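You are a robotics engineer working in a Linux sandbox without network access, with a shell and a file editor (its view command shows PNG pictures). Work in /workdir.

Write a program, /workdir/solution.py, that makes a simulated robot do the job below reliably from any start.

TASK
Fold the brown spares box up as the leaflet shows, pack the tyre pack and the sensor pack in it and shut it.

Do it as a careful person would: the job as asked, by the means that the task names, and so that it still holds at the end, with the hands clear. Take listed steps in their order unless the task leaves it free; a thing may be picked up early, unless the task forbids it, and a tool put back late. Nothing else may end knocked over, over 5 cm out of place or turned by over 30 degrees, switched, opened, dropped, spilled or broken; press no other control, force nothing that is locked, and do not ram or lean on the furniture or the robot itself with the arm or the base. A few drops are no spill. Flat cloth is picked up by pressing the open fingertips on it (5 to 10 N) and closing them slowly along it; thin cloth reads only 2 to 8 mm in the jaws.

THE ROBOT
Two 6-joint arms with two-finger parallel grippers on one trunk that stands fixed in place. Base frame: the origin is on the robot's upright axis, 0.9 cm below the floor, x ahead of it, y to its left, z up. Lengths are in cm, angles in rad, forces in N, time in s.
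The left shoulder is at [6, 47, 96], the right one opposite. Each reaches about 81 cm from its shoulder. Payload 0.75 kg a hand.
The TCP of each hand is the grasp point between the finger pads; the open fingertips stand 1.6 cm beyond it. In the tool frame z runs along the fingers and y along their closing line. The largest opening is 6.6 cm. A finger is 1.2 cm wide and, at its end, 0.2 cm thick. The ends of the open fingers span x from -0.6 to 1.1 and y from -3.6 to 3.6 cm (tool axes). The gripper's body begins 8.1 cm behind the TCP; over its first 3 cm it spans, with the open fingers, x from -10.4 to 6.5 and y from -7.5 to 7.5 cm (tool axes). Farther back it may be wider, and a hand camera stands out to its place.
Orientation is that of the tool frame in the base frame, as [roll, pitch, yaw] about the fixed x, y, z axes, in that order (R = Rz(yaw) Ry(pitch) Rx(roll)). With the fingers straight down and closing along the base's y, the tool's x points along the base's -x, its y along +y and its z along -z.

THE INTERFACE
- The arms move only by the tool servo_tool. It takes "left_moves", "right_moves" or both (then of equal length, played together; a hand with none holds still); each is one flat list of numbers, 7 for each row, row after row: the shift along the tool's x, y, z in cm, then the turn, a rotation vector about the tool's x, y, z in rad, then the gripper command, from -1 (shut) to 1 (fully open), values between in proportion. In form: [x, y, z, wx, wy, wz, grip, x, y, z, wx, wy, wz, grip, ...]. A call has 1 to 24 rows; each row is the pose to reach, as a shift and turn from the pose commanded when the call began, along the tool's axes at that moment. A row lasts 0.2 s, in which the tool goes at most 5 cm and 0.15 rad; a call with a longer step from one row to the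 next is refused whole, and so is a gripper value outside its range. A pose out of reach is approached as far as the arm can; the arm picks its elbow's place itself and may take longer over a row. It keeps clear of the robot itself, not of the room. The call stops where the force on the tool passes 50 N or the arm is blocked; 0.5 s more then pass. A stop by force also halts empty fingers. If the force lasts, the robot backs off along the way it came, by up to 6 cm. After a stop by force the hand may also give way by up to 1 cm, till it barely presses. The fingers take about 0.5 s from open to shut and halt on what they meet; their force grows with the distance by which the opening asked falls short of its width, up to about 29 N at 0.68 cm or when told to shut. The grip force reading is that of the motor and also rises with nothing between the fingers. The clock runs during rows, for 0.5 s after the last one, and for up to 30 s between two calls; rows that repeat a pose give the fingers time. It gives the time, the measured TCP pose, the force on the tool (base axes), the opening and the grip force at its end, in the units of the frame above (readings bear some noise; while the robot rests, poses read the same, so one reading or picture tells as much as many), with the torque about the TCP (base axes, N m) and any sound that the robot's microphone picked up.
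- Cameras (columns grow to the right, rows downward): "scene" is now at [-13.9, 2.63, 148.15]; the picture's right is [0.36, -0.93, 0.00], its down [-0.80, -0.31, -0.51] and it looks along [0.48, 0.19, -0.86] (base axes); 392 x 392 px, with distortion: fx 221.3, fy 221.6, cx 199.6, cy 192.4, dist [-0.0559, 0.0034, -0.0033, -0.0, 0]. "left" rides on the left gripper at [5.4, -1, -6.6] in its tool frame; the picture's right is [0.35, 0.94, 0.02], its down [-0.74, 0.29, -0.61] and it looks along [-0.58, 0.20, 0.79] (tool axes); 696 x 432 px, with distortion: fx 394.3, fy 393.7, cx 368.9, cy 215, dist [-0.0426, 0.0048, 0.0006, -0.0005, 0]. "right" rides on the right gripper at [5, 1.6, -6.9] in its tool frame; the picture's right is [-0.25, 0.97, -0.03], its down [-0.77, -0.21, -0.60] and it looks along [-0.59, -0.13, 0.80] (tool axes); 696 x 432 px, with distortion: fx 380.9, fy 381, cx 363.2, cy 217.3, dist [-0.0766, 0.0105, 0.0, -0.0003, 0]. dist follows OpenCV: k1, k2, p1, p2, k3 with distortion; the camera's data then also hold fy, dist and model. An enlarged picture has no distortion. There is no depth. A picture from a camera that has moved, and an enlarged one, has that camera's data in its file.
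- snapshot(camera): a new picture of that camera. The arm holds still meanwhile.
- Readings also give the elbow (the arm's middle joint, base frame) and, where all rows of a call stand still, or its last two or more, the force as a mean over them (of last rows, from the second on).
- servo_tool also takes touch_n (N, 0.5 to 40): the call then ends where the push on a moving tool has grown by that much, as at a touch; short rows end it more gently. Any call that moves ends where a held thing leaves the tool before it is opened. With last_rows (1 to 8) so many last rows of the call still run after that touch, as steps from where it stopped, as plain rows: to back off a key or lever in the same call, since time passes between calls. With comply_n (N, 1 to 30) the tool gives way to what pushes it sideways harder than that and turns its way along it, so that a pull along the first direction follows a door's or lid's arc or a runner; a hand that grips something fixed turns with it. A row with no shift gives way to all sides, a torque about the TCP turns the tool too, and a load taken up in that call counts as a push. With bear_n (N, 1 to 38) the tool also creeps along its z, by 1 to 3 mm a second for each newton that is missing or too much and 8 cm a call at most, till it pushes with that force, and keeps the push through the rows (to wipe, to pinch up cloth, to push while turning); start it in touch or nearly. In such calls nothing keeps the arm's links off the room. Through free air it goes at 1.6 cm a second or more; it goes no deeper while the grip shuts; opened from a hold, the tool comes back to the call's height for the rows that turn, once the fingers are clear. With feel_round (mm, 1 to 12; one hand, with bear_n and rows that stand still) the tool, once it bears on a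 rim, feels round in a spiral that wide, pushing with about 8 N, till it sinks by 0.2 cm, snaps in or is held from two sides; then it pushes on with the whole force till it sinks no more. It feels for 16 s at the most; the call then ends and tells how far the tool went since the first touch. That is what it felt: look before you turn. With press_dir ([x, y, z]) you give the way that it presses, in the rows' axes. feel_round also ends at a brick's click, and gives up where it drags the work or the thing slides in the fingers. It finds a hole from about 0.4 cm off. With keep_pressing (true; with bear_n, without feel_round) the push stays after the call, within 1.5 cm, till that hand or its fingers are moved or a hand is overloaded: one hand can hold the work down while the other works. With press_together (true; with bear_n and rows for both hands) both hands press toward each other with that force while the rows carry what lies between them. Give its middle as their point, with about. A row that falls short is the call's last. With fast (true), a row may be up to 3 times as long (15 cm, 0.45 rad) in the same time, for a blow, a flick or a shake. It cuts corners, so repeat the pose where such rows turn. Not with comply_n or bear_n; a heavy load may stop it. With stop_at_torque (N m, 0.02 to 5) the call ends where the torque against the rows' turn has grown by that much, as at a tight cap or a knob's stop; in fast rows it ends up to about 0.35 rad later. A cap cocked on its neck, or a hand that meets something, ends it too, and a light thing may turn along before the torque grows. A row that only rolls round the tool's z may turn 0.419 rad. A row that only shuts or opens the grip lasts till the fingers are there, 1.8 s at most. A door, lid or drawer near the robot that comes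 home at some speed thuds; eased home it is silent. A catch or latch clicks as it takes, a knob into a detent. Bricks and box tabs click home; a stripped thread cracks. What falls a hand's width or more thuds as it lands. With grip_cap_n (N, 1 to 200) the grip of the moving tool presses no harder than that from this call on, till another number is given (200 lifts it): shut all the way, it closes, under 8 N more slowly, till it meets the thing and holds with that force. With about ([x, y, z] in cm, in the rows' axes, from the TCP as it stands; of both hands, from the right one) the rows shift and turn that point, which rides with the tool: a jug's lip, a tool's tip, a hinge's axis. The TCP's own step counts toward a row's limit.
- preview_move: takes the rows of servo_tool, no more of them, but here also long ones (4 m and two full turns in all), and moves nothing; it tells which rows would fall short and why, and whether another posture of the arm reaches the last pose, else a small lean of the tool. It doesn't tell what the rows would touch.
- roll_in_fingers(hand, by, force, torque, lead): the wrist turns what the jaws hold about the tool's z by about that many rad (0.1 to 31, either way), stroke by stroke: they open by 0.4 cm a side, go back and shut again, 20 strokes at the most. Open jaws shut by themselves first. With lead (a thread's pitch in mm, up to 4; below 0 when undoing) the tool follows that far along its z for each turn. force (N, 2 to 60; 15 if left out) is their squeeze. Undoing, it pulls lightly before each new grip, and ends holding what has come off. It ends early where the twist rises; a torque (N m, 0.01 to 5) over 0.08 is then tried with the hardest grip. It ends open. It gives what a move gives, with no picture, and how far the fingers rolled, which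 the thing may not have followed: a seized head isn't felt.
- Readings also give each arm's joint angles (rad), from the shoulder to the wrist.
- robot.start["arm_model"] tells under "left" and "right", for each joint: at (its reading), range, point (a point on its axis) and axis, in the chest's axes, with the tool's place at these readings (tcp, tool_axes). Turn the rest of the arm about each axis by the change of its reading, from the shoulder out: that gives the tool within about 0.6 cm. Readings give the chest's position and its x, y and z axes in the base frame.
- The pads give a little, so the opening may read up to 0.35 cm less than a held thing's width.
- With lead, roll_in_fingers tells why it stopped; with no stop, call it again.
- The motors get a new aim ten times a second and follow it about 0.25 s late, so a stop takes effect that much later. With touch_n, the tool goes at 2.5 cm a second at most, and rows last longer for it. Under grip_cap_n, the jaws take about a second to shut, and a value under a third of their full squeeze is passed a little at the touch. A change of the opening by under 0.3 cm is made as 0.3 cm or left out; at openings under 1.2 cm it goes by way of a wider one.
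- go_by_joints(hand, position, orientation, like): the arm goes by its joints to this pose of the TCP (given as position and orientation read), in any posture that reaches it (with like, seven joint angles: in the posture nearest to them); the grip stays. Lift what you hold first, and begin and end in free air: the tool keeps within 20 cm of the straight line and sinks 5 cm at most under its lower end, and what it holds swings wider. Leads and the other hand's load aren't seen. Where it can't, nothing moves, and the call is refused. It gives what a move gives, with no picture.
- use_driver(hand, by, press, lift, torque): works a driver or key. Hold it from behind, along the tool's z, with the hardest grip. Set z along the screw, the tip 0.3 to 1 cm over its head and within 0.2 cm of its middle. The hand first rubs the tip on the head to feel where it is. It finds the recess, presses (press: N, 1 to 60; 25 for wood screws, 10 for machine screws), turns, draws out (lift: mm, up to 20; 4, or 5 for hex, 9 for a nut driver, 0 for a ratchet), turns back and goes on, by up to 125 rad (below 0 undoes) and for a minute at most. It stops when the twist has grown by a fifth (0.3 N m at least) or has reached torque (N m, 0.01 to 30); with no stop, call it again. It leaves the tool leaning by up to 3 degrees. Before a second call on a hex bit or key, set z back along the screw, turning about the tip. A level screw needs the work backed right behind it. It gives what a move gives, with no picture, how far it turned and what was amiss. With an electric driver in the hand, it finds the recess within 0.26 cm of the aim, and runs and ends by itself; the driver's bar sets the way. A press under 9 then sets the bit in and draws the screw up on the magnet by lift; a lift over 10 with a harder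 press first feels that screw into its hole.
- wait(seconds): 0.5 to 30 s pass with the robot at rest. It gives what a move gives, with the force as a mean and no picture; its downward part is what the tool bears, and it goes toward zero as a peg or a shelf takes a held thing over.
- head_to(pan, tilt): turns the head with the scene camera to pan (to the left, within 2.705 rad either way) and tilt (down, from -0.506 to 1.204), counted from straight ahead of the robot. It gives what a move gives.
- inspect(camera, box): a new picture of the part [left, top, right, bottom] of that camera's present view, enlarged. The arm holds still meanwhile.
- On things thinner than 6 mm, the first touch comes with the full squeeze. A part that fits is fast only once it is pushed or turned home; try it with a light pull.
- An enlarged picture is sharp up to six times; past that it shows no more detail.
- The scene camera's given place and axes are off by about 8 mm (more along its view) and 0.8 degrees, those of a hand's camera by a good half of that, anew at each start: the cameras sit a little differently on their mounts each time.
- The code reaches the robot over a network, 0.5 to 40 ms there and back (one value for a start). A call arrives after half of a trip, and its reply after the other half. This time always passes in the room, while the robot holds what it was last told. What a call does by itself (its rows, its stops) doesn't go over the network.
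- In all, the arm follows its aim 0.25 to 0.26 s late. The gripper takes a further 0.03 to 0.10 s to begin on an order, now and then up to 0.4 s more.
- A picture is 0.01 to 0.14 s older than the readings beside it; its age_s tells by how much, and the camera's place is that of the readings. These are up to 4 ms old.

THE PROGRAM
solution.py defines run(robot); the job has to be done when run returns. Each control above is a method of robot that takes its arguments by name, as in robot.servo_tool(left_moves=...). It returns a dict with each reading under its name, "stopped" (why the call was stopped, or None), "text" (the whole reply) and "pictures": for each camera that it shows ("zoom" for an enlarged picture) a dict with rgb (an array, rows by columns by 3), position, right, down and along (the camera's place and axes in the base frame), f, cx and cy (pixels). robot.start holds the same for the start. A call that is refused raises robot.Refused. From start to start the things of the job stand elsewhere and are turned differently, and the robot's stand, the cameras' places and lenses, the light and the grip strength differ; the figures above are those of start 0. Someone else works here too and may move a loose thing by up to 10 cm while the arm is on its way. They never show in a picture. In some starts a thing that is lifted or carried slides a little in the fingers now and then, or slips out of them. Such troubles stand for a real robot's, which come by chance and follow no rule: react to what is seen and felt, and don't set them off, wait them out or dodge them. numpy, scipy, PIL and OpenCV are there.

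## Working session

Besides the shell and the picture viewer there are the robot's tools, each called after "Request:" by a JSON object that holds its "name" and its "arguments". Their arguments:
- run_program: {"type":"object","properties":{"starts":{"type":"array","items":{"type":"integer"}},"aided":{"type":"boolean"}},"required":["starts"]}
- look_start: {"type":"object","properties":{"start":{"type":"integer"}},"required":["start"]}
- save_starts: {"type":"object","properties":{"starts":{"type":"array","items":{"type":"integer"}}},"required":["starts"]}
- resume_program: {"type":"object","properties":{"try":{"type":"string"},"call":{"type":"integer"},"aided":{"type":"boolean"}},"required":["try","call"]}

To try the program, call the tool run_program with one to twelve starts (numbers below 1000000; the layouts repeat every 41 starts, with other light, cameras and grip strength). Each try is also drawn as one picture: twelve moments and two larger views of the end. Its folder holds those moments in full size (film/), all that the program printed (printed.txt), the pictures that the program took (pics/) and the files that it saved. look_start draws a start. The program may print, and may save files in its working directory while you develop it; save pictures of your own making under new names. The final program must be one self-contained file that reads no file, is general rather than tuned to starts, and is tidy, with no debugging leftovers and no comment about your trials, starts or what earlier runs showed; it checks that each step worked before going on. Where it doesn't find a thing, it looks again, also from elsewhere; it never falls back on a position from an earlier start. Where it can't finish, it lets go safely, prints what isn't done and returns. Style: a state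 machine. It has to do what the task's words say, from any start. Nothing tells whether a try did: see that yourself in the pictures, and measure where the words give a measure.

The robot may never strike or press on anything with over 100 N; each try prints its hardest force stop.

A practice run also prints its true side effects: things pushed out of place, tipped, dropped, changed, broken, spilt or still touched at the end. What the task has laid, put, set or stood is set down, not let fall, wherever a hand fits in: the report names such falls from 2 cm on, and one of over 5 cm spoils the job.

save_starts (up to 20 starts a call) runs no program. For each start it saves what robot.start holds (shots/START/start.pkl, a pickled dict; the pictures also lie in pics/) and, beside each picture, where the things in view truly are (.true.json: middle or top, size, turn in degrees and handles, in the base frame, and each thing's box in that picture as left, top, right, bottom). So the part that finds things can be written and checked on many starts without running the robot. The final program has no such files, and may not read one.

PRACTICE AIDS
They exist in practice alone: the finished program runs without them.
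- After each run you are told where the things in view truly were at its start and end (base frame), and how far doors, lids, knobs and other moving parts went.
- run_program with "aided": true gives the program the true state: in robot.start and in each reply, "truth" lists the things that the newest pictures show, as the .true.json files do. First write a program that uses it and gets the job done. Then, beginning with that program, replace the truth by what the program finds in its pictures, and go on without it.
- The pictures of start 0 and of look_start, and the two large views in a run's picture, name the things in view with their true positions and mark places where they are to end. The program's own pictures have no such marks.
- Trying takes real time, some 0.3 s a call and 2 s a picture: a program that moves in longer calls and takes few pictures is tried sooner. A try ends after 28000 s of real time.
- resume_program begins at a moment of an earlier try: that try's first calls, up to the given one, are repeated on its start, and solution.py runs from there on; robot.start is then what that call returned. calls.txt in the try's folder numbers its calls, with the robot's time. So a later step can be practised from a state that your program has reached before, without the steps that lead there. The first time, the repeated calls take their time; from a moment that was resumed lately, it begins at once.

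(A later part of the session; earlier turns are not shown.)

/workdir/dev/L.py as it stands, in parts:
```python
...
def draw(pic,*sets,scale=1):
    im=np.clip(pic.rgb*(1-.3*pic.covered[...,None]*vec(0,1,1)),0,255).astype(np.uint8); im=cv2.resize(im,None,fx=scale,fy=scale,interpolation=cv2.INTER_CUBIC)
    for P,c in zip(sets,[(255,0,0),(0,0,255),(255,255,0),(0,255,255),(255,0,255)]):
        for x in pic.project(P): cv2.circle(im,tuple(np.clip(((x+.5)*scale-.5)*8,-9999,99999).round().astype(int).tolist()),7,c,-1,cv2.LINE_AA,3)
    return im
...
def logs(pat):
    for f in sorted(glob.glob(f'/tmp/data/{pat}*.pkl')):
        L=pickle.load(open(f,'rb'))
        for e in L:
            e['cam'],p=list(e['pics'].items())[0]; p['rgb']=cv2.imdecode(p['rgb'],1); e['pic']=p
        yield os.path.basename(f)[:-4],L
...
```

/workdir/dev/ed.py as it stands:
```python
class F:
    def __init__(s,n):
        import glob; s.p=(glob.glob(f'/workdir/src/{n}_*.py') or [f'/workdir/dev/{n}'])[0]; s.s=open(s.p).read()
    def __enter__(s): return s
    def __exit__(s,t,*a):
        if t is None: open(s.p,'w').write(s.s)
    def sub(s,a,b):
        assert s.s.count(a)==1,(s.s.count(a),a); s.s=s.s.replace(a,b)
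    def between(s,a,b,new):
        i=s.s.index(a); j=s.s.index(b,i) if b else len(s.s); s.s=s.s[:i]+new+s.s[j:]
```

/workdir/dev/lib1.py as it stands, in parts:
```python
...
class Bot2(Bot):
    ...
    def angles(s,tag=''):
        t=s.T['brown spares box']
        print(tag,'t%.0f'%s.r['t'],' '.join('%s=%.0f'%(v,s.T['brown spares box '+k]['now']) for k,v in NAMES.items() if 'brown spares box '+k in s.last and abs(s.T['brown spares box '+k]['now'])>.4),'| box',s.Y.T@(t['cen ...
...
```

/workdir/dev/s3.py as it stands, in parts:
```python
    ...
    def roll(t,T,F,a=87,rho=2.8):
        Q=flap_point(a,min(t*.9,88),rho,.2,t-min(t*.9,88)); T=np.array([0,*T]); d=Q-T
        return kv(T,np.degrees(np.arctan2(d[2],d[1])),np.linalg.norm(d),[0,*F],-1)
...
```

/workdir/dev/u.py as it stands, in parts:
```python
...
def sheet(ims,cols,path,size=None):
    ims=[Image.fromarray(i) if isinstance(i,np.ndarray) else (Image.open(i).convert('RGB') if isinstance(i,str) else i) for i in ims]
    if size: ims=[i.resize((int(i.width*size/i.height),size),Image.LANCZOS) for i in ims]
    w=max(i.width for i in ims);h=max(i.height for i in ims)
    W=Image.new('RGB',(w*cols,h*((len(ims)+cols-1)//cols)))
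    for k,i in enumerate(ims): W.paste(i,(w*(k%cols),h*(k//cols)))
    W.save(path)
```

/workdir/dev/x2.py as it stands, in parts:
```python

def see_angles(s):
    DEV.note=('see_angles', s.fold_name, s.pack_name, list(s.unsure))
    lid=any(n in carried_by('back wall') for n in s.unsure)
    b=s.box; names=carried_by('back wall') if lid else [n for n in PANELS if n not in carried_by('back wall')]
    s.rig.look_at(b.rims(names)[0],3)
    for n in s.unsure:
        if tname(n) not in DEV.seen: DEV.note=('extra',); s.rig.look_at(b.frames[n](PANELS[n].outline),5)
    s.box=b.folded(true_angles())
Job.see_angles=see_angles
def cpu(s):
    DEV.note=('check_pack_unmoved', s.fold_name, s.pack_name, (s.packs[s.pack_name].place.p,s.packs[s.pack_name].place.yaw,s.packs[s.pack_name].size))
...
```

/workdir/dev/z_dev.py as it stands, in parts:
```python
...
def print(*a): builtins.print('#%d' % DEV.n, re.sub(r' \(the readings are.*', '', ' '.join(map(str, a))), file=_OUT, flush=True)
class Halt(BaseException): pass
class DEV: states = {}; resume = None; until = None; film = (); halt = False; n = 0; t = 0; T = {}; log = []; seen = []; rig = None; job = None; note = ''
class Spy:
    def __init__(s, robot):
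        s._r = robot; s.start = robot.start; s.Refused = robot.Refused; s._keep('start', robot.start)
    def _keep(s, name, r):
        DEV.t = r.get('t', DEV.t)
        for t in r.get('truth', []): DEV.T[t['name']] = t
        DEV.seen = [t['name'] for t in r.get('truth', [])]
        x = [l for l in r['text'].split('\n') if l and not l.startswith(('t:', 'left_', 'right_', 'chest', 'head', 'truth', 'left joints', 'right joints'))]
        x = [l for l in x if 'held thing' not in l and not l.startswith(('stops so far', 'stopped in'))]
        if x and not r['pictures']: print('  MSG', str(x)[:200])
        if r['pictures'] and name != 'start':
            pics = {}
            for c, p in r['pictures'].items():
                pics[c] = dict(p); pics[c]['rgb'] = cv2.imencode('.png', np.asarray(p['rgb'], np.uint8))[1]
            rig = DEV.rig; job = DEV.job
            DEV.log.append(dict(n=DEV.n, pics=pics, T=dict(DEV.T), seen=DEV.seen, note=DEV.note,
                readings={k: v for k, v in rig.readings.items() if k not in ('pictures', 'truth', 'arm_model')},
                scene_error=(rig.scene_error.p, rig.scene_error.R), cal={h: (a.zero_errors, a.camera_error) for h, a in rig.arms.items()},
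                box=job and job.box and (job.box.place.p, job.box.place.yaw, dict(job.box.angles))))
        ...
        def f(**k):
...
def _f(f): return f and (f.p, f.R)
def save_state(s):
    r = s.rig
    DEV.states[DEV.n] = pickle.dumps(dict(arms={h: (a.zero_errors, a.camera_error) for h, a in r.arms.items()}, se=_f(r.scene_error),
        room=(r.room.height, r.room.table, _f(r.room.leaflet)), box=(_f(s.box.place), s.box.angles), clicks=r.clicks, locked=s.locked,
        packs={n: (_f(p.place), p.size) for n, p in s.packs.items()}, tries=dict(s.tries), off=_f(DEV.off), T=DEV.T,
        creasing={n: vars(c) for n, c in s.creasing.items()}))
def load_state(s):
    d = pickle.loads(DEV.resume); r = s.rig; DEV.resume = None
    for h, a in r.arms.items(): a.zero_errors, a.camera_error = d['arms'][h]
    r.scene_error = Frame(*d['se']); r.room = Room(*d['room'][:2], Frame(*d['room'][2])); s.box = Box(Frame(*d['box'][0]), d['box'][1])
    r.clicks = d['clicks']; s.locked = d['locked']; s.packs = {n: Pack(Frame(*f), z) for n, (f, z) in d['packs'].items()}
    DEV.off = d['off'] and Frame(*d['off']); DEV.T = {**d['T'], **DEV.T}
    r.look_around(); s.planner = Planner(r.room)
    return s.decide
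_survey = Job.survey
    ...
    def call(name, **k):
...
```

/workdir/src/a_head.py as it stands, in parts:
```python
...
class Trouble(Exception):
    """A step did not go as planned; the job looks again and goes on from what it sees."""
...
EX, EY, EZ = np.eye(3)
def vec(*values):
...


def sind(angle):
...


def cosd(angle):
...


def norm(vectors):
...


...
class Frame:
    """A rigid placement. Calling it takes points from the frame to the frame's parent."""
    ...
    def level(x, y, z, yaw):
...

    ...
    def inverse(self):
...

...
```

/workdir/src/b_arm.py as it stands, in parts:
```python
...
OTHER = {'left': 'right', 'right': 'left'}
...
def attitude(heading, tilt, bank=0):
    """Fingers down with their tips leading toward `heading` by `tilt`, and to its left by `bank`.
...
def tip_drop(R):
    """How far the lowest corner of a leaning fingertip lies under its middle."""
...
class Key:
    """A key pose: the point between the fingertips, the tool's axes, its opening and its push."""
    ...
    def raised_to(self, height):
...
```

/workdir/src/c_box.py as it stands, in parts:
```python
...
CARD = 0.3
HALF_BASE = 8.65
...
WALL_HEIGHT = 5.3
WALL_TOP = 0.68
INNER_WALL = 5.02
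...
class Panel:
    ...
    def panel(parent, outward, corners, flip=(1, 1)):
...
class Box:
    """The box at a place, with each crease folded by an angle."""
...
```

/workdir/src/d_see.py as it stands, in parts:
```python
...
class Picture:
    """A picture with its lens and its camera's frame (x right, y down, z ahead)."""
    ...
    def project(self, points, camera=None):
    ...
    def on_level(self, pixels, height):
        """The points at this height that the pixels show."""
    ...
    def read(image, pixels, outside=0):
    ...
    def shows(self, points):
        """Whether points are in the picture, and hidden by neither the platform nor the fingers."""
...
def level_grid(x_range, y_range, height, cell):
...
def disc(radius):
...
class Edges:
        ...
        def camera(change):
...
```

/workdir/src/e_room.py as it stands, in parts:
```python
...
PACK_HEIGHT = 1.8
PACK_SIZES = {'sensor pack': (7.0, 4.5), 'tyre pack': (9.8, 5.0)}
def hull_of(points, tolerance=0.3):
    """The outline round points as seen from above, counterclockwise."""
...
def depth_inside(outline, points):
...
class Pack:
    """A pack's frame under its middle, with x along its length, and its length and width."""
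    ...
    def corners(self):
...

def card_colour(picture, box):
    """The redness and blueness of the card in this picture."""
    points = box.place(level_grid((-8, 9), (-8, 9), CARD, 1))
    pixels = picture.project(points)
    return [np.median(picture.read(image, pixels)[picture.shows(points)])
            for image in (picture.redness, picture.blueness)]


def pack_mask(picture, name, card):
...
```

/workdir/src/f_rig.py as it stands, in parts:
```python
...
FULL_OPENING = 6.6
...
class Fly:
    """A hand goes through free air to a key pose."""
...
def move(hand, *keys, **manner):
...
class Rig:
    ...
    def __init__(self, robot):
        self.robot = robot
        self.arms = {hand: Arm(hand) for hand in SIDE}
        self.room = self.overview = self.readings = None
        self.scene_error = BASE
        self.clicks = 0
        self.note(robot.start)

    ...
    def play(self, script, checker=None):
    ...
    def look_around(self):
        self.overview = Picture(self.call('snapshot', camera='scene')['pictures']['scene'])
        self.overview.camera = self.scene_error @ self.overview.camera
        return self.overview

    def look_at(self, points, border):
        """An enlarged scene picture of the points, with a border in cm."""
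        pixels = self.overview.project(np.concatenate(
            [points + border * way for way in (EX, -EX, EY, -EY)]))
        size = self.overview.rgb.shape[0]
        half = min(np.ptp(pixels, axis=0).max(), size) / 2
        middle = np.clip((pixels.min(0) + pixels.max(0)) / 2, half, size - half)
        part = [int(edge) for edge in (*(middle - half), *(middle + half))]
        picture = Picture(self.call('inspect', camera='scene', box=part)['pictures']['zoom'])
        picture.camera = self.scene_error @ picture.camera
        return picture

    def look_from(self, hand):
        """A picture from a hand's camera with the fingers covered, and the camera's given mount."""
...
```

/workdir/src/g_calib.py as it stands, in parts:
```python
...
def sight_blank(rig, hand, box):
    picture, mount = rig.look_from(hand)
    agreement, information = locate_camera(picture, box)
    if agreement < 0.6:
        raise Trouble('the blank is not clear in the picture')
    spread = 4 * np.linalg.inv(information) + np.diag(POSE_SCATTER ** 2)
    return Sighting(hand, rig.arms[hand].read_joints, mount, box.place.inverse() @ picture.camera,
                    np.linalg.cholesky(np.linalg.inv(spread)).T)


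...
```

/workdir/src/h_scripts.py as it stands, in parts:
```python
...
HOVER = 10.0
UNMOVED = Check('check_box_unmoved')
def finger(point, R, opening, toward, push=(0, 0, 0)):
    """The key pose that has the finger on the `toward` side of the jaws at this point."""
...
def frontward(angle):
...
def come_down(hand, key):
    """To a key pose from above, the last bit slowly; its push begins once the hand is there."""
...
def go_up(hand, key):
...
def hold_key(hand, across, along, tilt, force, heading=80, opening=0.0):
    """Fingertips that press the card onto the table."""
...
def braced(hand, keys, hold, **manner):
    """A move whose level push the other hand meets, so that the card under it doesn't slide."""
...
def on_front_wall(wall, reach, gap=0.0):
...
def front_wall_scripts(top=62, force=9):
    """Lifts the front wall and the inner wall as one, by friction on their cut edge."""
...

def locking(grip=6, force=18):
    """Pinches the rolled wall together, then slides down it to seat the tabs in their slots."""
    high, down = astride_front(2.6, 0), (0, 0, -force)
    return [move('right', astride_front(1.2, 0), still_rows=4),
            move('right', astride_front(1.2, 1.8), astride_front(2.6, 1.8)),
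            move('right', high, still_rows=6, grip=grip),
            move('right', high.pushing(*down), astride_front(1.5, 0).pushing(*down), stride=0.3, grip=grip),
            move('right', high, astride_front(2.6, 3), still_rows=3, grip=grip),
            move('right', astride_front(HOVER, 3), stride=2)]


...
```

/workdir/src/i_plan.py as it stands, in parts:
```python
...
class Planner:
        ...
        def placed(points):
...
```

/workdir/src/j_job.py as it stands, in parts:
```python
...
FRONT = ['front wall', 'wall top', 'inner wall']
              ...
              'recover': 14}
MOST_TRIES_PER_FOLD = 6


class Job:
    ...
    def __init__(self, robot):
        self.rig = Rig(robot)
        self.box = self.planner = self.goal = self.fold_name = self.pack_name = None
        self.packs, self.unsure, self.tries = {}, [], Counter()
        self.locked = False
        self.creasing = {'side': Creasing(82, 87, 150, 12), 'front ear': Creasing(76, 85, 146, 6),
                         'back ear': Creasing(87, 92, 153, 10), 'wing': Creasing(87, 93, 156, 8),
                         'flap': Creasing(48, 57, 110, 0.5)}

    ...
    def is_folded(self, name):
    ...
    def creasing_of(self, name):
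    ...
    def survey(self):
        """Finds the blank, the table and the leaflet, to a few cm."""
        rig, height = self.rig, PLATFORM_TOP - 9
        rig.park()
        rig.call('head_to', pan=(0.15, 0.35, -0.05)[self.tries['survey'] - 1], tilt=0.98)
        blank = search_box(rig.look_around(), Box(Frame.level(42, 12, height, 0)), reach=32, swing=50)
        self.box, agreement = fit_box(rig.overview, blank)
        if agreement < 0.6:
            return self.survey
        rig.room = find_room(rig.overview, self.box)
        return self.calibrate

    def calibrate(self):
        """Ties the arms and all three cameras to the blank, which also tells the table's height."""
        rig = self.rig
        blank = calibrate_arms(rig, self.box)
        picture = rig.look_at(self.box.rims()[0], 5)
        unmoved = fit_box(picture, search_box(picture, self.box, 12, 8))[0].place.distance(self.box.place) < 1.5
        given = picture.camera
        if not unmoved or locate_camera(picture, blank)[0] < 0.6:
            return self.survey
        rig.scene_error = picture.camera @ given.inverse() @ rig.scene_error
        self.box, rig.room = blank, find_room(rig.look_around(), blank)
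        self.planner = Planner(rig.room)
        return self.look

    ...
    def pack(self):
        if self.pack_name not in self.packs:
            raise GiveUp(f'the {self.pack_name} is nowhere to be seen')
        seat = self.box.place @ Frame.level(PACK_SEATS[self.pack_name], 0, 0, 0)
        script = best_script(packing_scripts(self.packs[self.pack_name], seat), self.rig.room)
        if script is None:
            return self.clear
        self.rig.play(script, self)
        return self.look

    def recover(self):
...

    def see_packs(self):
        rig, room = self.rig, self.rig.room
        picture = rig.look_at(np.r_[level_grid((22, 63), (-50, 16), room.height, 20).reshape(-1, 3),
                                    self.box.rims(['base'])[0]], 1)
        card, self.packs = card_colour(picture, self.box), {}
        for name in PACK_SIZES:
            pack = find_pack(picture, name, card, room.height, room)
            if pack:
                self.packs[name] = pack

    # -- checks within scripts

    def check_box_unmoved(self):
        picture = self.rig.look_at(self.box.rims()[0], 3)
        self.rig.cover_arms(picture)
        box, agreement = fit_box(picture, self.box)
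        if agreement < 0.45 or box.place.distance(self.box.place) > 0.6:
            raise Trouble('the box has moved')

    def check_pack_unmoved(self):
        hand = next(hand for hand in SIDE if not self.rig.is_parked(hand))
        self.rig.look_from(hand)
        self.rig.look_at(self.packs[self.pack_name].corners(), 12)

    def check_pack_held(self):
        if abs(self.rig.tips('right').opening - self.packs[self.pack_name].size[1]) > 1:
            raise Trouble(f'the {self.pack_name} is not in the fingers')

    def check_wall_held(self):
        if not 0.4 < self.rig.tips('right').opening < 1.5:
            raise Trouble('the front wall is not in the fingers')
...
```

View /tmp/a.png

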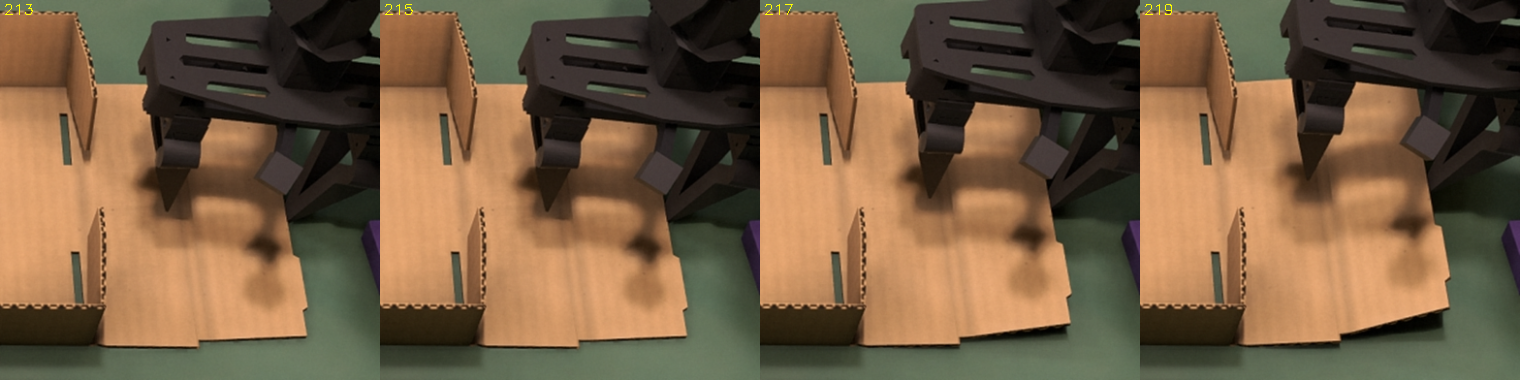

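```bash
cd /workdir; python3 - <<'E'
import sys; sys.path.insert(0,'dev')
from ed import F
with F('h') as f:
    f.between('def crease_script','def side_scripts','''def sprung_back(angle):
    """About where a fresh crease comes to rest after it was folded this far."""
    return 0.58 * (angle - 15)


def crease_script(hand, hold, hinge, R, width, now, top, dwell, lifted=55, force=11):
    """Folds a panel from the angle `now` over to `top`, while the other hand holds the box.

    The hinge's frame lies on the table under the crease, with x out along the flat panel. The pad
    of the outer finger lifts a flat panel by friction on its cut edge, then takes it lower down.
    """
    R = hinge.R.T @ R

    def at(out, up, inward=0.0, lift=0.0):
        return finger((out, 0, up + tip_drop(R)), R, FULL_OPENING, EX, (-inward, 0, lift)).placed(hinge)

    def on_edge(angle):
        return at(width * cosd(angle), 0.1 + width * sind(angle),
                  force * cosd(angle), 2.5 - 0.6 * force * sind(angle))

    def on_face(angle, push):
        out, up = vec(cosd(angle), sind(angle)) * (width if angle < 90 else width - 1.35)
        up = max(0.25 + up - 0.15 * cosd(angle) - 1.35 * (angle < 90), 0.3)
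        return at(out + 0.15 * sind(angle), up, push * sind(max(angle, 90)), push * cosd(max(angle, 60)))

    script = come_down(OTHER[hand], hold)
    if width * sind(now) < 1.5:
        now = sprung_back(lifted)
        script += [
            Fly(hand, at(width + 0.5, HOVER)), UNMOVED,
            move(hand, at(width + 0.5, 1), stride=2, still_rows=0),
            move(hand, at(width + 0.45, 0.05), at(width + 0.45, 0.05, 0, -4), stride=0.3),
            braced(hand, (at(width, 0.05, part * force, lift)
                          for part, lift in ((0.3, -4), (0.65, -5), (1, -3), (1, -3))), hold),
            braced(hand, map(on_edge, np.linspace(0, lifted, 12)[1:]), hold),
            braced(hand, [at(width, width * sind(lifted) + 1), at(width + 0.5, width * sind(lifted)),
                          at(width + 0.5, 0.5)], hold, stride=1)]
    else:
        out = width * cosd(now) + 2
        script += [Fly(hand, at(out, HOVER + 3)), UNMOVED,
                   move(hand, at(out, HOVER), at(out, max(width * sind(now) - 1.3, 0.5)))]
    rest = sprung_back(top)
    out = width * cosd(rest) + 2.5
    return script + [
        braced(hand, (on_face(angle, 3.5 + 3 * (angle > 130)) for angle in np.linspace(now - 3, top, 20)),
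               hold, dwell=dwell),
        move(hand, *(on_face(angle, 2) for angle in np.linspace(top, rest, 5)),
             at(out, width * sind(rest) - 1.4), at(out, HOVER)),
        *go_up(OTHER[hand], hold)]


''')
    f.between('def front_wall_scripts','def roll_scripts','''def front_wall_scripts(now=0):
    """Lifts the front wall, with the wall top and the inner wall still in line with it."""
    for tilt in (36, 44):
        yield crease_script('right', hold_key('left', 0, 0, tilt, 22), Frame.level(0, -HALF_BASE, 0, -90),
                            attitude(0, 0, 8), WALL_HEIGHT + WALL_TOP + INNER_WALL,
                            now, top=72, dwell=4, lifted=36, force=9)


def wall_top_scripts(now=35, top=118):
    """Clamps the inner wall and the wall top in the jaws, so that only the crease below them folds."""
    def clamping(wall, fold, opening=0.0, back=0.0):
        return Key(on_front_wall(wall, WALL_HEIGHT + back) + 0.2 * frontward(wall + fold),
                   attitude(0, 0, 90 - max(wall + fold, 42)), opening)

    hold = hold_key('left', 0, 17, 25, 18)
    yield [*come_down('left', hold), Fly('right', clamping(now, 0, back=9).raised_to(13)), UNMOVED,
           move('right', clamping(now, 0, 4, 9), clamping(now, 0, 4, 2), clamping(42, 0, 3)),
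           move('right', clamping(42, 0, 1.3), clamping(42, 0), still_rows=3),
           move('right', *(clamping(42 - 34 * part, top * part) for part in np.linspace(0.1, 1, 10)),
                dwell=4),
           move('right', clamping(20, 90), clamping(35, 62), *[clamping(35, 62, 3)] * 3,
                clamping(35, 62, 3).raised_to(12)),
           *go_up('left', hold)]


''')
with F('i') as f:
    f.sub("{'front wall': 27}","{'front wall': 35}")
with F('j') as f:
    f.sub("""        if name == 'wall top':
            manner['wall'] = angles['front wall']""","""        if name in FRONT:
            manner['now'] = angles['front wall']""")
    f.sub("angles['front wall'] > 13,","angles['front wall'] > (13 if self.is_folded('wall top') else 25),")
    f.sub("        if self.creasing_of(name):\n            return angles","        if name == 'wall top':\n            return angles['wall top'] + angles['inner wall'] > 45\n        if self.creasing_of(name):\n            return angles")
    f.sub("                'wall top': angles['wall top'] + angles['inner wall'] > 45,\n","")
E
dev/rs 061_start18 186 "DEV.halt=True; DEV.until=lambda s:s.tries[s.fold_name]>0 or s.locked; DEV.film=['wall top','roll','front wall']; DEV.only='right'; DEV.below=11; DEV.view=[[-11,-22,0],[11,2,9]]" x2.py
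```

```text
/workdir/runs/061_start18
```

Request:
{"name": "resume_program", "arguments": {"try": "061_start18", "call": 186, "aided": true}}

```text
start 18: the program ran to its end; ended at 490 s after 141 calls; force stops 0; side effects: none; picture: runs/064_start18/film.png
truly, at the start (base frame, cm): brown spares box middle [39.9, 3.4, 74.7], turned 6.0 degrees; tyre pack middle [34.4, -36.0, 75.5], turned -93.0 degrees; brown spares box inside top [39.8, 3.5, 74.9], turned 6.0 degrees; sensor pack middle [40.4, -24.4, 75.4], turned 104.0 degrees; brown spares box back wall middle [38.7, 14.6, 74.7], turned to -0.0 degrees (shut 90.0, open 0.0); brown spares box left side middle [28.6, 2.2, 74.7], turned to 0.0 degrees (shut 90.0, open 0.0); brown spares box left back ear middle [27.5, 13.4, 74.7], turned to 0.0 degrees (shut 90.0, open 0.0); brown spares box right side middle [51.1, 4.5, 74.7], turned to -0.0 degrees (shut 90.0, open 0.0); brown spares box front wall middle [41.0, -7.9, 74.7], turned to -0.0 degrees (shut 90.0, open 0.0); brown spares box left front ear middle [29.8, -9.0, 74.7], turned to -0.0 degrees (shut 90.0, open 0.0); brown spares box right back ear middle [49.9, 15.7, 74.7], turned to 0.0 degrees (shut 90.0, open 0.0); brown spares box lid middle [37.6, 25.4, 74.7], turned to 0.0 degrees (shut 90.0, open 0.0); brown spares box left lid wing middle [27.4, 24.7, 74.7], turned to 0.0 degrees (shut 90.0, open 0.0); brown spares box wall top middle [41.3, -10.9, 74.7], turned to -0.0 degrees (shut 90.0, open 0.0); brown spares box inner wall middle [41.6, -13.8, 74.7], turned to -0.0 degrees (shut 90.0, open 0.0); brown spares box right front ear middle [52.2, -6.7, 74.7], turned to -0.0 degrees (shut 90.0, open 0.0)
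truly, at the end (base frame, cm): brown spares box middle [39.1, -1.3, 74.7], turned -1.0 degrees; tyre pack middle [34.4, -36.0, 75.5], turned -93.0 degrees; brown spares box inside top [39.1, -1.1, 74.9], turned -1.0 degrees; sensor pack middle [40.4, -24.4, 75.4], turned 104.0 degrees; brown spares box lid flap middle [39.8, 31.2, 74.7], turned to 0.0 degrees (shut 90.0, open 0.0); brown spares box left lid wing middle [29.3, 21.4, 74.7], turned to 0.1 degrees (shut 90.0, open 0.0); brown spares box lid middle [39.6, 20.9, 74.7], turned to -0.0 degrees (shut 90.0, open 0.0); brown spares box right lid wing middle [49.8, 21.0, 74.7], turned to 0.1 degrees (shut 90.0, open 0.0)
truly, parts that move: brown spares box back wall turns from 90 (shut) to 0 (open) degrees: -0 at the start, -0.6 to 1.3 on the way, -0 at the end; brown spares box left side turns from 90 (shut) to 0 (open) degrees: 0 at the start, 0 to 90.5 on the way, 88.7 at the end; brown spares box left back ear turns from 90 (shut) to 0 (open) degrees: 0 at the start, 0 to 90.5 on the way, 89.7 at the end; brown spares box right side turns from 90 (shut) to 0 (open) degrees: -0 at the start, -0 to 90.5 on the way, 88.7 at the end; brown spares box front wall turns from 90 (shut) to 0 (open) degrees: -0 at the start, -0 to 90.8 on the way, 89.7 at the end; brown spares box left front ear turns from 90 (shut) to 0 (open) degrees: -0 at the start, -0 to 98.3 on the way, 89.6 at the end; brown spares box right back ear turns from 90 (shut) to 0 (open) degrees: 0 at the start, 0 to 89.6 on the way, 89 at the end; brown spares box lid turns from 90 (shut) to 0 (open) degrees: 0 at the start, -0.2 to 0.1 on the way, -0 at the end
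```

```bash
cd /workdir; dev/o
```

```text
== 064_start18
#187 nS=80 fS=78 nB=90 fB=90 nF=87 fF=84 at 39.9 3.3 8 > front wall
#194     nS=84 moved[-0.3 -0.  -0.1] r d[0.1 0.3 0.1] F[3 2 2]
#196     r d[-0.1  0.1 -0.2] F[3 2 9]
#198     l d[-0.2 -0.3  0.2] F[ 1  6 18] r d[-0.1  0.  -0.1] F[  4 -10  -4]
#200     WT=10 IW=-2 l d[-0.1 -0.2  0.2] F[ 5 -3 17] r d[-1.3  2.5  0.1] F[-2 -2 -5]
#202     l d[-0.1 -0.2  0.2] F[ 0 -3 22] r d[-0.1 -0.   0.1] F[1 2 4]
#204     FW=51 WT=34 IW=11 l d[-0.1 -0.2  0.2] F[ 0  1 22] r d[-0.1  0.5  0.5] F[-11 -12   1]
#207     FW=26 WT=17 IW=1 r d[ 0.  -0.2 -0. ] F[ 0 -1 -6]
#214 nS=84 FW=26 WT=17 > shift 36 -2 -6
#230 at 38.5 -1.5 -1 > wall top
#237     FW=28 r d[ 0.  -0.1  0. ] F[-8 -7  4]
#239     FW=42 WT=4 IW=-3 r d[ 0.1 -0.2 -0.1] F[-5 -6  7]
#241     FW=18 WT=103 IW=5 r d[ 0.1 -0.   0.8] F[-12 -16  12]
#249 WT=59 > roll
#256     r d[ 0.1 -0.   0. ] F[-5 -4  5]
#258     r d[-0.1  0.3  0.1] F[-7 -5  5]
#260     FW=70 r d[ 0.2 -0.2  0.3] F[-6 -9  6]
#262     nF=89 fF=94 FW=85 r d[-0.3  0.5  0.4] F[-1 -4 -7]
#264     fS=80 nF=96 fF=102 FW=90 WT=61 r d[-0.2  0.3  0.5] F[-1 -6 -4]
#266     nF=98 fF=104 WT=63 r d[-0.2  0.3  0.1] F[-2 -3 -5]
#268     nS=87 fS=87 fF=106 WT=76 IW=12 r d[-0.2  0.2  0.5] F[-5 -6  1]
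#270     nF=89 fF=90 FW=88 WT=59 IW=2 r d[-0.1  0.2  0.1] F[ 1 -1  4]
#272     fF=92 WT=66 r d[-0.2  0.2  0.1] F[ 0 -2 -6]
#274     nF=93 fF=94 FW=90 WT=76 IW=5 r d[-0.2  0.2  0.2] F[ 0 -3 -4]
#276     nS=89 fS=89 WT=86 IW=10 r d[-0.2  0.1  0.1] F[ -7 -10   6]
#278     WT=93 IW=15 r d[-0.2  0.1  0.3] F[ -8 -11   8]
#280     nS=90 fS=90 WT=98 IW=30 r d[0.1 0.3 0.4] F[ -7 -10   8]
#282     fF=92 IW=50 r d[-0.   0.4  0.2] F[-6 -8  6]
#284     fF=90 WT=95 IW=66 r d[-0.   0.3  0.4] F[-2 -3  3]
#286     WT=92 IW=69 r d[-0.   0.2  0.5] F[ 6  8 -6]
#288     nS=89 fS=89 nF=90 WT=79 IW=87 r d[0.1 0.5 0.9] F[ 7 10 -6]
#290     WT=72 IW=98 r d[0.1 0.3 0.9] F[ 6  9 -4]
#292     IW=107 moved[ 0.2  0.3 -0.1] r d[0.3 0.4 0.8] F[ 8 12 -6]
#294     WT=70 IW=108 r d[0.3 0.4 1.1] F[-1  0 -7]
#296     r d[0.3 0.5 1.1] F[-1  0  0]
#298     r d[0.1 0.3 0.8] F[ 0  2 21]
#300     r d[0.3 0.5 0.9] F[ 0  1 -7]
#302     r d[0.3 0.4 0.9] F[ 0  0 -7]
#311 nS=88 fS=88 nF=90 fF=90 FW=90 WT=70 IW=109 > lock
#319   MSG ['heard: click, click']
#327 WT=80 IW=99 > shift 39 -6 0
#327 sim 490 real 199 cpu 9
```

```bash
cd /workdir; sed -i 's/def locking(grip=6, force=18)/def locking(grip=10, force=26)/' src/h_scripts.py; dev/rs 064_start18 327 "DEV.halt=True; DEV.until=lambda s:s.tries[s.fold_name]>1" x2.py
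```

```text
/workdir/runs/064_start18
```

Request:
{"name": "resume_program", "arguments": {"try": "064_start18", "call": 327, "aided": true}}

```text
start 18: the program ran to its end; ended at 730 s after 131 calls; force stops 0; side effects: none; picture: runs/065_start18/film.png
truly, at the start (base frame, cm): brown spares box middle [39.9, 3.4, 74.7], turned 6.0 degrees; tyre pack middle [34.4, -36.0, 75.5], turned -93.0 degrees; brown spares box inside top [39.8, 3.5, 74.9], turned 6.0 degrees; sensor pack middle [40.4, -24.4, 75.4], turned 104.0 degrees; brown spares box back wall middle [38.7, 14.6, 74.7], turned to -0.0 degrees (shut 90.0, open 0.0); brown spares box left side middle [28.6, 2.2, 74.7], turned to 0.0 degrees (shut 90.0, open 0.0); brown spares box left back ear middle [27.5, 13.4, 74.7], turned to 0.0 degrees (shut 90.0, open 0.0); brown spares box right side middle [51.1, 4.5, 74.7], turned to -0.0 degrees (shut 90.0, open 0.0); brown spares box front wall middle [41.0, -7.9, 74.7], turned to -0.0 degrees (shut 90.0, open 0.0); brown spares box left front ear middle [29.8, -9.0, 74.7], turned to -0.0 degrees (shut 90.0, open 0.0); brown spares box right back ear middle [49.9, 15.7, 74.7], turned to 0.0 degrees (shut 90.0, open 0.0); brown spares box lid middle [37.6, 25.4, 74.7], turned to 0.0 degrees (shut 90.0, open 0.0); brown spares box left lid wing middle [27.4, 24.7, 74.7], turned to 0.0 degrees (shut 90.0, open 0.0); brown spares box wall top middle [41.3, -10.9, 74.7], turned to -0.0 degrees (shut 90.0, open 0.0); brown spares box inner wall middle [41.6, -13.8, 74.7], turned to -0.0 degrees (shut 90.0, open 0.0); brown spares box right front ear middle [52.2, -6.7, 74.7], turned to -0.0 degrees (shut 90.0, open 0.0)
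truly, at the end (base frame, cm): brown spares box middle [39.3, -5.3, 74.7], turned 0.0 degrees; tyre pack middle [36.4, -5.2, 75.8], turned -90.0 degrees; brown spares box inside top [39.3, -5.2, 74.9], turned 0.0 degrees; sensor pack middle [42.4, -5.4, 75.7], turned 90.0 degrees; brown spares box lid flap middle [39.2, 17.9, 92.3], turned to 57.7 degrees (shut 90.0, open 0.0); brown spares box left lid wing middle [31.0, 11.5, 85.8], turned to 90.0 degrees (shut 90.0, open 0.0); brown spares box lid middle [39.2, 12.9, 84.2], turned to 6.2 degrees (shut 90.0, open 0.0); brown spares box wall top middle [39.4, -13.7, 80.1], turned to 82.0 degrees (shut 90.0, open 0.0); brown spares box front wall middle [39.4, -14.0, 77.4], turned to 89.5 degrees (shut 90.0, open 0.0); brown spares box inner wall middle [39.4, -13.3, 77.5], turned to 97.1 degrees (shut 90.0, open 0.0); brown spares box right lid wing middle [47.3, 11.7, 85.8], turned to 94.1 degrees (shut 90.0, open 0.0)
truly, parts that move: brown spares box back wall turns from 90 (shut) to 0 (open) degrees: -0 at the start, -0.6 to 90.5 on the way, 40.9 at the end; brown spares box left side turns from 90 (shut) to 0 (open) degrees: 0 at the start, 0 to 90.5 on the way, 88.9 at the end; brown spares box left back ear turns from 90 (shut) to 0 (open) degrees: 0 at the start, 0 to 90.1 on the way, 90.1 at the end; brown spares box right side turns from 90 (shut) to 0 (open) degrees: -0 at the start, -0 to 90.5 on the way, 88.9 at the end; brown spares box front wall turns from 90 (shut) to 0 (open) degrees: -0 at the start, -0 to 90.8 on the way, 89.5 at the end; brown spares box left front ear turns from 90 (shut) to 0 (open) degrees: -0 at the start, -0 to 98.3 on the way, 89.6 at the end; brown spares box right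 back ear turns from 90 (shut) to 0 (open) degrees: 0 at the start, 0 to 90.1 on the way, 89.6 at the end; brown spares box lid turns from 90 (shut) to 0 (open) degrees: 0 at the start, -1.7 to 18.3 on the way, 6.2 at the end
```

```bash
cd /workdir; dev/o
```

```text
== 065_start18
#328 nS=89 fS=89 nB=90 fB=89 nF=90 fF=90 FW=90 WT=80 IW=99 at 38.8 -1.1 -1 > shift 39 -6 0
#339 at 38.8 -5.5 1 > near wing
#358 nW=96 > far wing
#377 fW=94 at 38.9 -5.5 1 > flap
#396 FL=58 > lid
#415 nW=90 BW=13 > back wall
#432 BW=41 LID=6 > pack s[ 40. -24.]
#445 > pack t[ 34. -36.]
#458 > pack False
#458 Stopped, because the tyre pack is nowhere to be seen. Not done: shut, tyre pack.
#458 sim 730 real 248 cpu 11
```

```bash
cd /workdir; cat > /tmp/t2.py <<'E'
import sys; sys.path.insert(0,'/workdir/dev')
from L import *
ims=[]
for name,Lg in logs('065'):
    e=Lg[-1]; p=Picture(e['pic']); p.camera=Frame(*e['scene_error'])@p.camera; box=Box(Frame.level(*e['box'][0],e['box'][1]),e['box'][2])
    card=card_colour(p,box); print(card,p.rgb.shape)
    ims.append(draw(p)); m=np.zeros(p.rgb.shape,np.uint8)
    m[...,0]=255*pack_mask(p,'tyre pack',card); m[...,2]=255*pack_mask(p,'sensor pack',card); ims.append(m)
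    for e in [e for e in Lg if e['note'][0]=='see_angles'][-4:]: ims.append(e['pic']['rgb'])
sheet(ims,3,'/tmp/a.png',420)
E
python3 /tmp/t2.py
```

```text
[np.float32(0.33061612), np.float32(-0.37390077)] (392, 392, 3)Traceback (most recent call last):
  File "/tmp/t2.py", line 9, in <module>
    for e in [e for e in Lg if e['note'][0]=='see_angles'][-4:]: ims.append(e['pic']['rgb'])
                               ~~~~~~~~~^^^
IndexError: string index out of range
```

View /tmp/a.png

```text
The path /tmp/a.png does not exist. Please provide a valid path.
```

```bash
cd /workdir; sed -i "s/note = ''/note = ('',)/" dev/z_dev.py; sed -i "s/e\['pic'\]=p/e['pic']=p; e['note']=e['note'] or ('',)/" dev/L.py; python3 /tmp/t2.py
```

```text
[np.float32(0.33061612), np.float32(-0.37390077)] (392, 392, 3)
```

View /tmp/a.png

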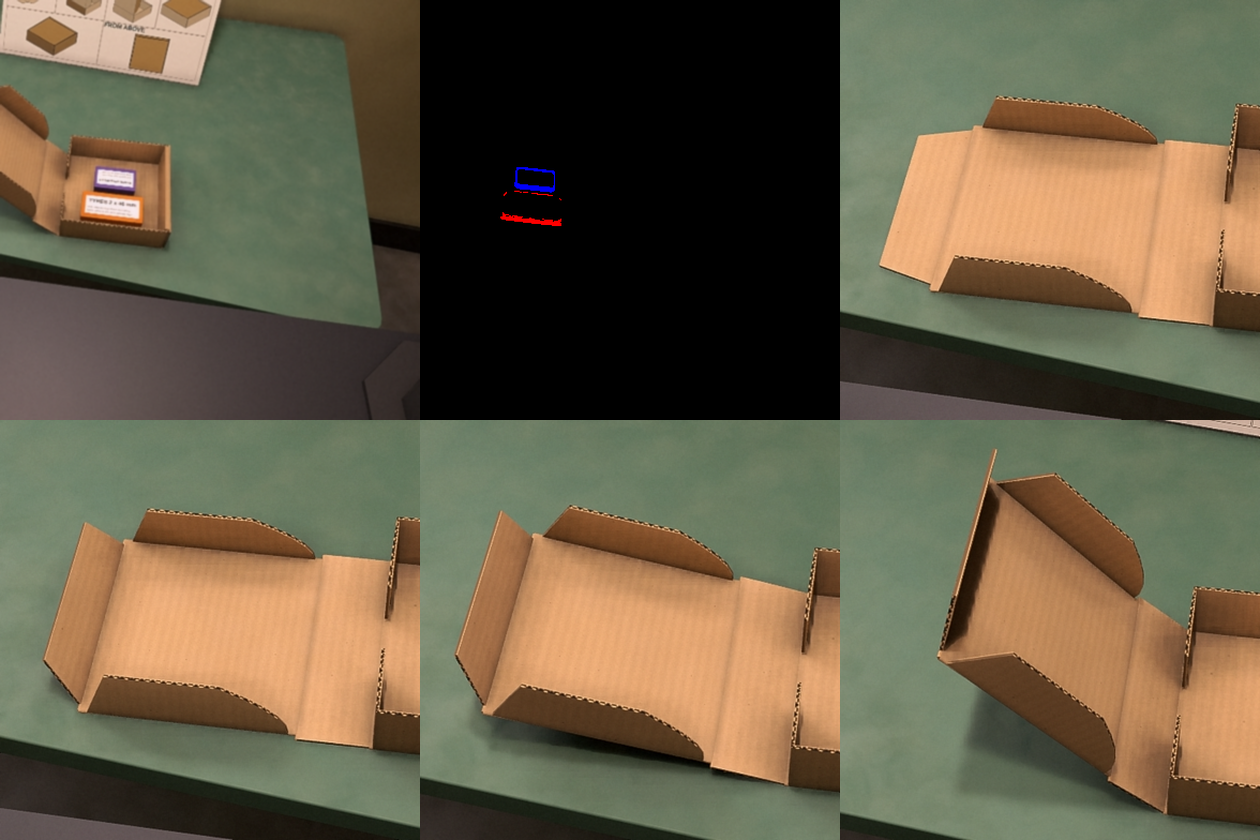

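```bash
cd /workdir; python3 - <<'E'
import sys; sys.path.insert(0,'dev')
from ed import F
with F('e') as f:
    f.between('def card_colour',None,'''def card_colour(picture, blank):
    """The redness and blueness of the card, as this picture's camera sees it."""
    points = blank.place(level_grid((-7, 8), (-18, 30), CARD, 1))
    pixels = picture.project(points)
    return [np.median(picture.read(image, pixels)[picture.shows(points)])
            for image in (picture.redness, picture.blueness)]


def pack_patches(picture, name, card):
    """The pixels of the few largest patches that have a pack's colour: orange or violet."""
    redness, blueness = picture.redness - card[0], picture.blueness - card[1]
    if name == 'tyre pack':
        mask = (redness > 0.17) & (redness - blueness > 0.7)
    else:
        mask = (blueness > 0.55) & (blueness - redness > 0.55) & (redness > -0.2)
    mask = cv2.morphologyEx(mask.astype(np.uint8), cv2.MORPH_OPEN, np.ones((2, 2)), anchor=(0, 0))
    mask = np.roll(mask, (1, 1), (0, 1))
    patches = cv2.connectedComponents(cv2.dilate(mask, disc(6)))[1] * mask
    return [np.argwhere(patches == patch)[:, ::-1].astype(np.float32)
            for patch in 1 + np.argsort(-np.bincount(patches.ravel())[1:])[:3]]


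def fit_pack(picture, patch, name, height):
    """The pack whose outline fits round a patch of pixels, or None."""
    ways = np.stack([cosd(np.arange(0, 360, 7.5)), sind(np.arange(0, 360, 7.5))])
    reach, usual = (patch @ ways).max(0) + 1, vec(*PACK_SIZES[name])
    middle = picture.on_level(patch, height + PACK_HEIGHT).mean(0)
    scale = norm(middle - picture.camera.p) / picture.focal[0]

    def pack_of(values):
        return Pack(Frame.level(values[0], values[1], height, values[2]), values[3:])

    def misses(values):
        shown = (picture.project(pack_of(values).corners()) @ ways).max(0)
        return np.r_[scale * (shown - reach), 0.3 * (values[3:] - usual)]

    fit = min((least_squares(misses, vec(*middle[:2], yaw, *usual), x_scale=(1, 1, 15, 1, 1))
               for yaw in range(0, 180, 45)), key=lambda fit: fit.cost)
    return pack_of(fit.x) if fit.cost < 3 and abs(fit.x[3:] - usual).max() < 1.8 else None


''')
with F('f') as f:
    f.sub("self.overview.camera = self.scene_error @ self.overview.camera","self.overview.camera @= self.scene_error")
    f.sub("picture.camera = self.scene_error @ picture.camera","picture.camera @= self.scene_error")
    f.sub("        self.clicks = 0\n","        self.card_colours = {}\n        self.clicks = 0\n")
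with F('g') as f:
    f.sub("    spread = 4 * np.linalg.inv","    rig.card_colours[hand] = card_colour(picture, box)\n    spread = 4 * np.linalg.inv")
with F('j') as f:
    f.sub("rig.scene_error = picture.camera @ given.inverse() @ rig.scene_error","rig.scene_error @= given.inverse() @ picture.camera\n        rig.card_colours['scene'] = card_colour(picture, blank)")
    f.sub("rig.call('head_to', pan=(0.15, 0.35, -0.05)[self.tries['survey'] - 1], tilt=0.98)","self.pan = (0.1, 0.3, -0.05)[self.tries['survey'] - 1]\n        rig.call('head_to', pan=self.pan, tilt=HEAD_TILT)")
    f.sub("self.box = self.planner = self.goal =","self.pan = self.box = self.planner = self.goal =")
    f.sub("MOST_TRIES_PER_FOLD = 6\n","MOST_TRIES_PER_FOLD = 6\nHEAD_TILT = 0.98\n")
    f.between("    def see_packs","    # -- checks within",'''    def see_packs(self):
        """Looks for each pack where it was, then all over the table, then with the head turned."""
        rig = self.rig
        for name in PACK_SIZES:
            last = self.packs.pop(name, None)
            pack = last and self.pack_near(name, last.place.p) or self.pack_in_view(name)
            if pack is None:
                for aside in (-0.6, 0.6, 0):
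                    rig.call('head_to', pan=self.pan + aside, tilt=HEAD_TILT)
                    rig.look_around()
                    pack = pack or self.pack_in_view(name, 60 * aside)
            if pack:
                self.packs[name] = pack

    def pack_in_view(self, name, middle=-18):
        room = self.rig.room
        picture = self.rig.look_at(vec(44, middle, room.height)[None], 30)
        for patch in pack_patches(picture, name, self.rig.card_colours['scene']):
            spot = picture.on_level(patch, room.height + 1).mean(0)
            pack = depth_inside(room.table, spot) > -10 and self.pack_near(name, spot)
            if pack:
                return pack

    def pack_near(self, name, spot):
        picture = self.rig.look_at(spot[None], 11)
        for patch in pack_patches(picture, name, self.rig.card_colours['scene'])[:1]:
            if 2 < patch.min() and patch.max() < len(picture.rgb) - 3:
                return fit_pack(picture, patch, name, self.rig.room.height)

''')
    f.sub("        self.rig.play(script, self)\n        return self.look","        self.rig.play(script, self)\n        self.packs[self.pack_name] = replace(self.packs[self.pack_name], place=seat)\n        return self.look")
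    f.between("        self.rig.look_from(hand)\n","    def check_pack_held",'''        picture, pack = self.rig.look_from(hand)[0], self.packs[self.pack_name]
        patches = pack_patches(picture, self.pack_name, self.rig.card_colours[hand])
        spots = [picture.on_level(patch, pack.place.p[2] + PACK_HEIGHT) for patch in patches]
        if not spots or np.percentile(depth_inside(hull_of(pack.corners()), np.concatenate(spots)), 20) < -2:
            raise Trouble(f'the {self.pack_name} has moved')

''')
with F('z_dev.py') as f:
    f.sub("se=_f(r.scene_error),","se2=_f(r.scene_error), cc=r.card_colours, pan=s.pan,")
    f.sub("r.scene_error = Frame(*d['se']); r.room","s.pan = d.get('pan', .15); r.card_colours = d.get('cc', dict(scene=(.31, -.35), left=(.25, -.35), right=(.1, -.35))); r.room")
    f.sub("    r.look_around(); s.planner","    c = r.look_around().camera; r.scene_error = Frame(*d['se2']) if 'se2' in d else c.inverse() @ Frame(*d['se']) @ c; r.overview.camera @= r.scene_error\n    s.planner")
    f.sub("scene_error=(rig.scene_error.p, rig.scene_error.R),","se2=(rig.scene_error.p, rig.scene_error.R), cc=dict(rig.card_colours),")
with F('L.py') as f:
    f.s+='''def spic(e):
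    p=Picture(e['pic']); p.camera=p.camera@Frame(*e['se2']) if 'se2' in e else Frame(*e['scene_error'])@p.camera; return p
def ebox(e): return Box(Frame.level(*e['box'][0],e['box'][1]),e['box'][2])
'''
E
dev/rs 065_start18 458 "DEV.halt=True; DEV.until=lambda s:s.tries[s.fold_name]>0; DEV.film=['shut']; DEV.below=30; DEV.view=[[-10,-14,0],[10,14,14]]" x2.py
```

```text
/workdir/runs/065_start18
```

Request:
{"name": "resume_program", "arguments": {"try": "065_start18", "call": 458, "aided": true}}

```text
start 18: the program ran to its end; ended at 730 s after 1 calls; force stops 0; side effects: none; picture: runs/066_start18/film.png
truly, at the start (base frame, cm): brown spares box middle [39.9, 3.4, 74.7], turned 6.0 degrees; tyre pack middle [34.4, -36.0, 75.5], turned -93.0 degrees; brown spares box inside top [39.8, 3.5, 74.9], turned 6.0 degrees; sensor pack middle [40.4, -24.4, 75.4], turned 104.0 degrees; brown spares box back wall middle [38.7, 14.6, 74.7], turned to -0.0 degrees (shut 90.0, open 0.0); brown spares box left side middle [28.6, 2.2, 74.7], turned to 0.0 degrees (shut 90.0, open 0.0); brown spares box left back ear middle [27.5, 13.4, 74.7], turned to 0.0 degrees (shut 90.0, open 0.0); brown spares box right side middle [51.1, 4.5, 74.7], turned to -0.0 degrees (shut 90.0, open 0.0); brown spares box front wall middle [41.0, -7.9, 74.7], turned to -0.0 degrees (shut 90.0, open 0.0); brown spares box left front ear middle [29.8, -9.0, 74.7], turned to -0.0 degrees (shut 90.0, open 0.0); brown spares box right back ear middle [49.9, 15.7, 74.7], turned to 0.0 degrees (shut 90.0, open 0.0); brown spares box lid middle [37.6, 25.4, 74.7], turned to 0.0 degrees (shut 90.0, open 0.0); brown spares box left lid wing middle [27.4, 24.7, 74.7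], turned to 0.0 degrees (shut 90.0, open 0.0); brown spares box wall top middle [41.3, -10.9, 74.7], turned to -0.0 degrees (shut 90.0, open 0.0); brown spares box inner wall middle [41.6, -13.8, 74.7], turned to -0.0 degrees (shut 90.0, open 0.0); brown spares box right front ear middle [52.2, -6.7, 74.7], turned to -0.0 degrees (shut 90.0, open 0.0)
truly, at the end (base frame, cm): brown spares box middle [39.3, -5.3, 74.7], turned 0.0 degrees; tyre pack middle [36.4, -5.2, 75.8], turned -90.0 degrees; brown spares box inside top [39.3, -5.2, 74.9], turned 0.0 degrees; sensor pack middle [42.4, -5.4, 75.7], turned 90.0 degrees; brown spares box lid flap middle [39.2, 17.9, 92.3], turned to 57.7 degrees (shut 90.0, open 0.0); brown spares box left lid wing middle [31.0, 11.5, 85.8], turned to 90.0 degrees (shut 90.0, open 0.0); brown spares box lid middle [39.2, 12.9, 84.2], turned to 6.2 degrees (shut 90.0, open 0.0); brown spares box wall top middle [39.4, -13.7, 80.1], turned to 82.0 degrees (shut 90.0, open 0.0); brown spares box front wall middle [39.4, -14.0, 77.4], turned to 89.5 degrees (shut 90.0, open 0.0); brown spares box inner wall middle [39.4, -13.3, 77.5], turned to 97.1 degrees (shut 90.0, open 0.0); brown spares box right lid wing middle [47.3, 11.7, 85.8], turned to 94.1 degrees (shut 90.0, open 0.0)
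truly, parts that move: brown spares box back wall turns from 90 (shut) to 0 (open) degrees: -0 at the start, -0.4 to 90.5 on the way, 40.9 at the end; brown spares box left side turns from 90 (shut) to 0 (open) degrees: 0 at the start, 0 to 88.9 on the way, 88.9 at the end; brown spares box left back ear turns from 90 (shut) to 0 (open) degrees: 0 at the start, 0 to 0 on the way, 0 at the end; brown spares box right side turns from 90 (shut) to 0 (open) degrees: -0 at the start, -0 to 88.9 on the way, 88.9 at the end; brown spares box front wall turns from 90 (shut) to 0 (open) degrees: -0 at the start, -0 to 89.5 on the way, 89.5 at the end; brown spares box left front ear turns from 90 (shut) to 0 (open) degrees: -0 at the start, -0 to -0 on the way, -0 at the end; brown spares box right back ear turns from 90 (shut) to 0 (open) degrees: 0 at the start, 0 to 0 on the way, 0 at the end; brown spares box lid turns from 90 (shut) to 0 (open) degrees: 0 at the start, -1.7 to 18.3 on the way, 6.2 at the end
```

```bash
cd /workdir; dev/o; dev/f 066 5 300
```

```text
== 066_start18
#459 nS=89 fS=89 nB=90 fB=90 nF=90 fF=90 FW=90 WT=82 IW=97 nW=90 fW=94 FL=58 BW=41 LID=6 at 39.0 -5.3 0 > pack False
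#459 Stopped, because the tyre pack is nowhere to be seen. Not done: shut, tyre pack.
#459 sim 730 real 6 cpu 6Traceback (most recent call last):
  File "/workdir/dev/f", line 11, in <module>
    sheet(ims,int(a[1] or 5),'/tmp/a.png'); print(len(ims))
    ~~~~~^^^^^^^^^^^^^^^^^^^^^^^^^^^^^^^^^
  File "/workdir/dev/u.py", line 23, in sheet
    w=max(i.width for i in ims);h=max(i.height for i in ims)
ValueError: max() iterable argument is empty
```

View /tmp/a.png

```text
The path /tmp/a.png does not exist. Please provide a valid path.
```

```bash
cd /workdir; sed -i 's/^    return s.decide$/    return s.look/' dev/z_dev.py; dev/rs 065_start18 458 "DEV.halt=True; DEV.until=lambda s:s.tries[s.fold_name]>0; DEV.film=['shut']; DEV.below=30; DEV.view=[[-10,-14,0],[10,14,14]]" x2.py
```

```text
/workdir/runs/065_start18
```

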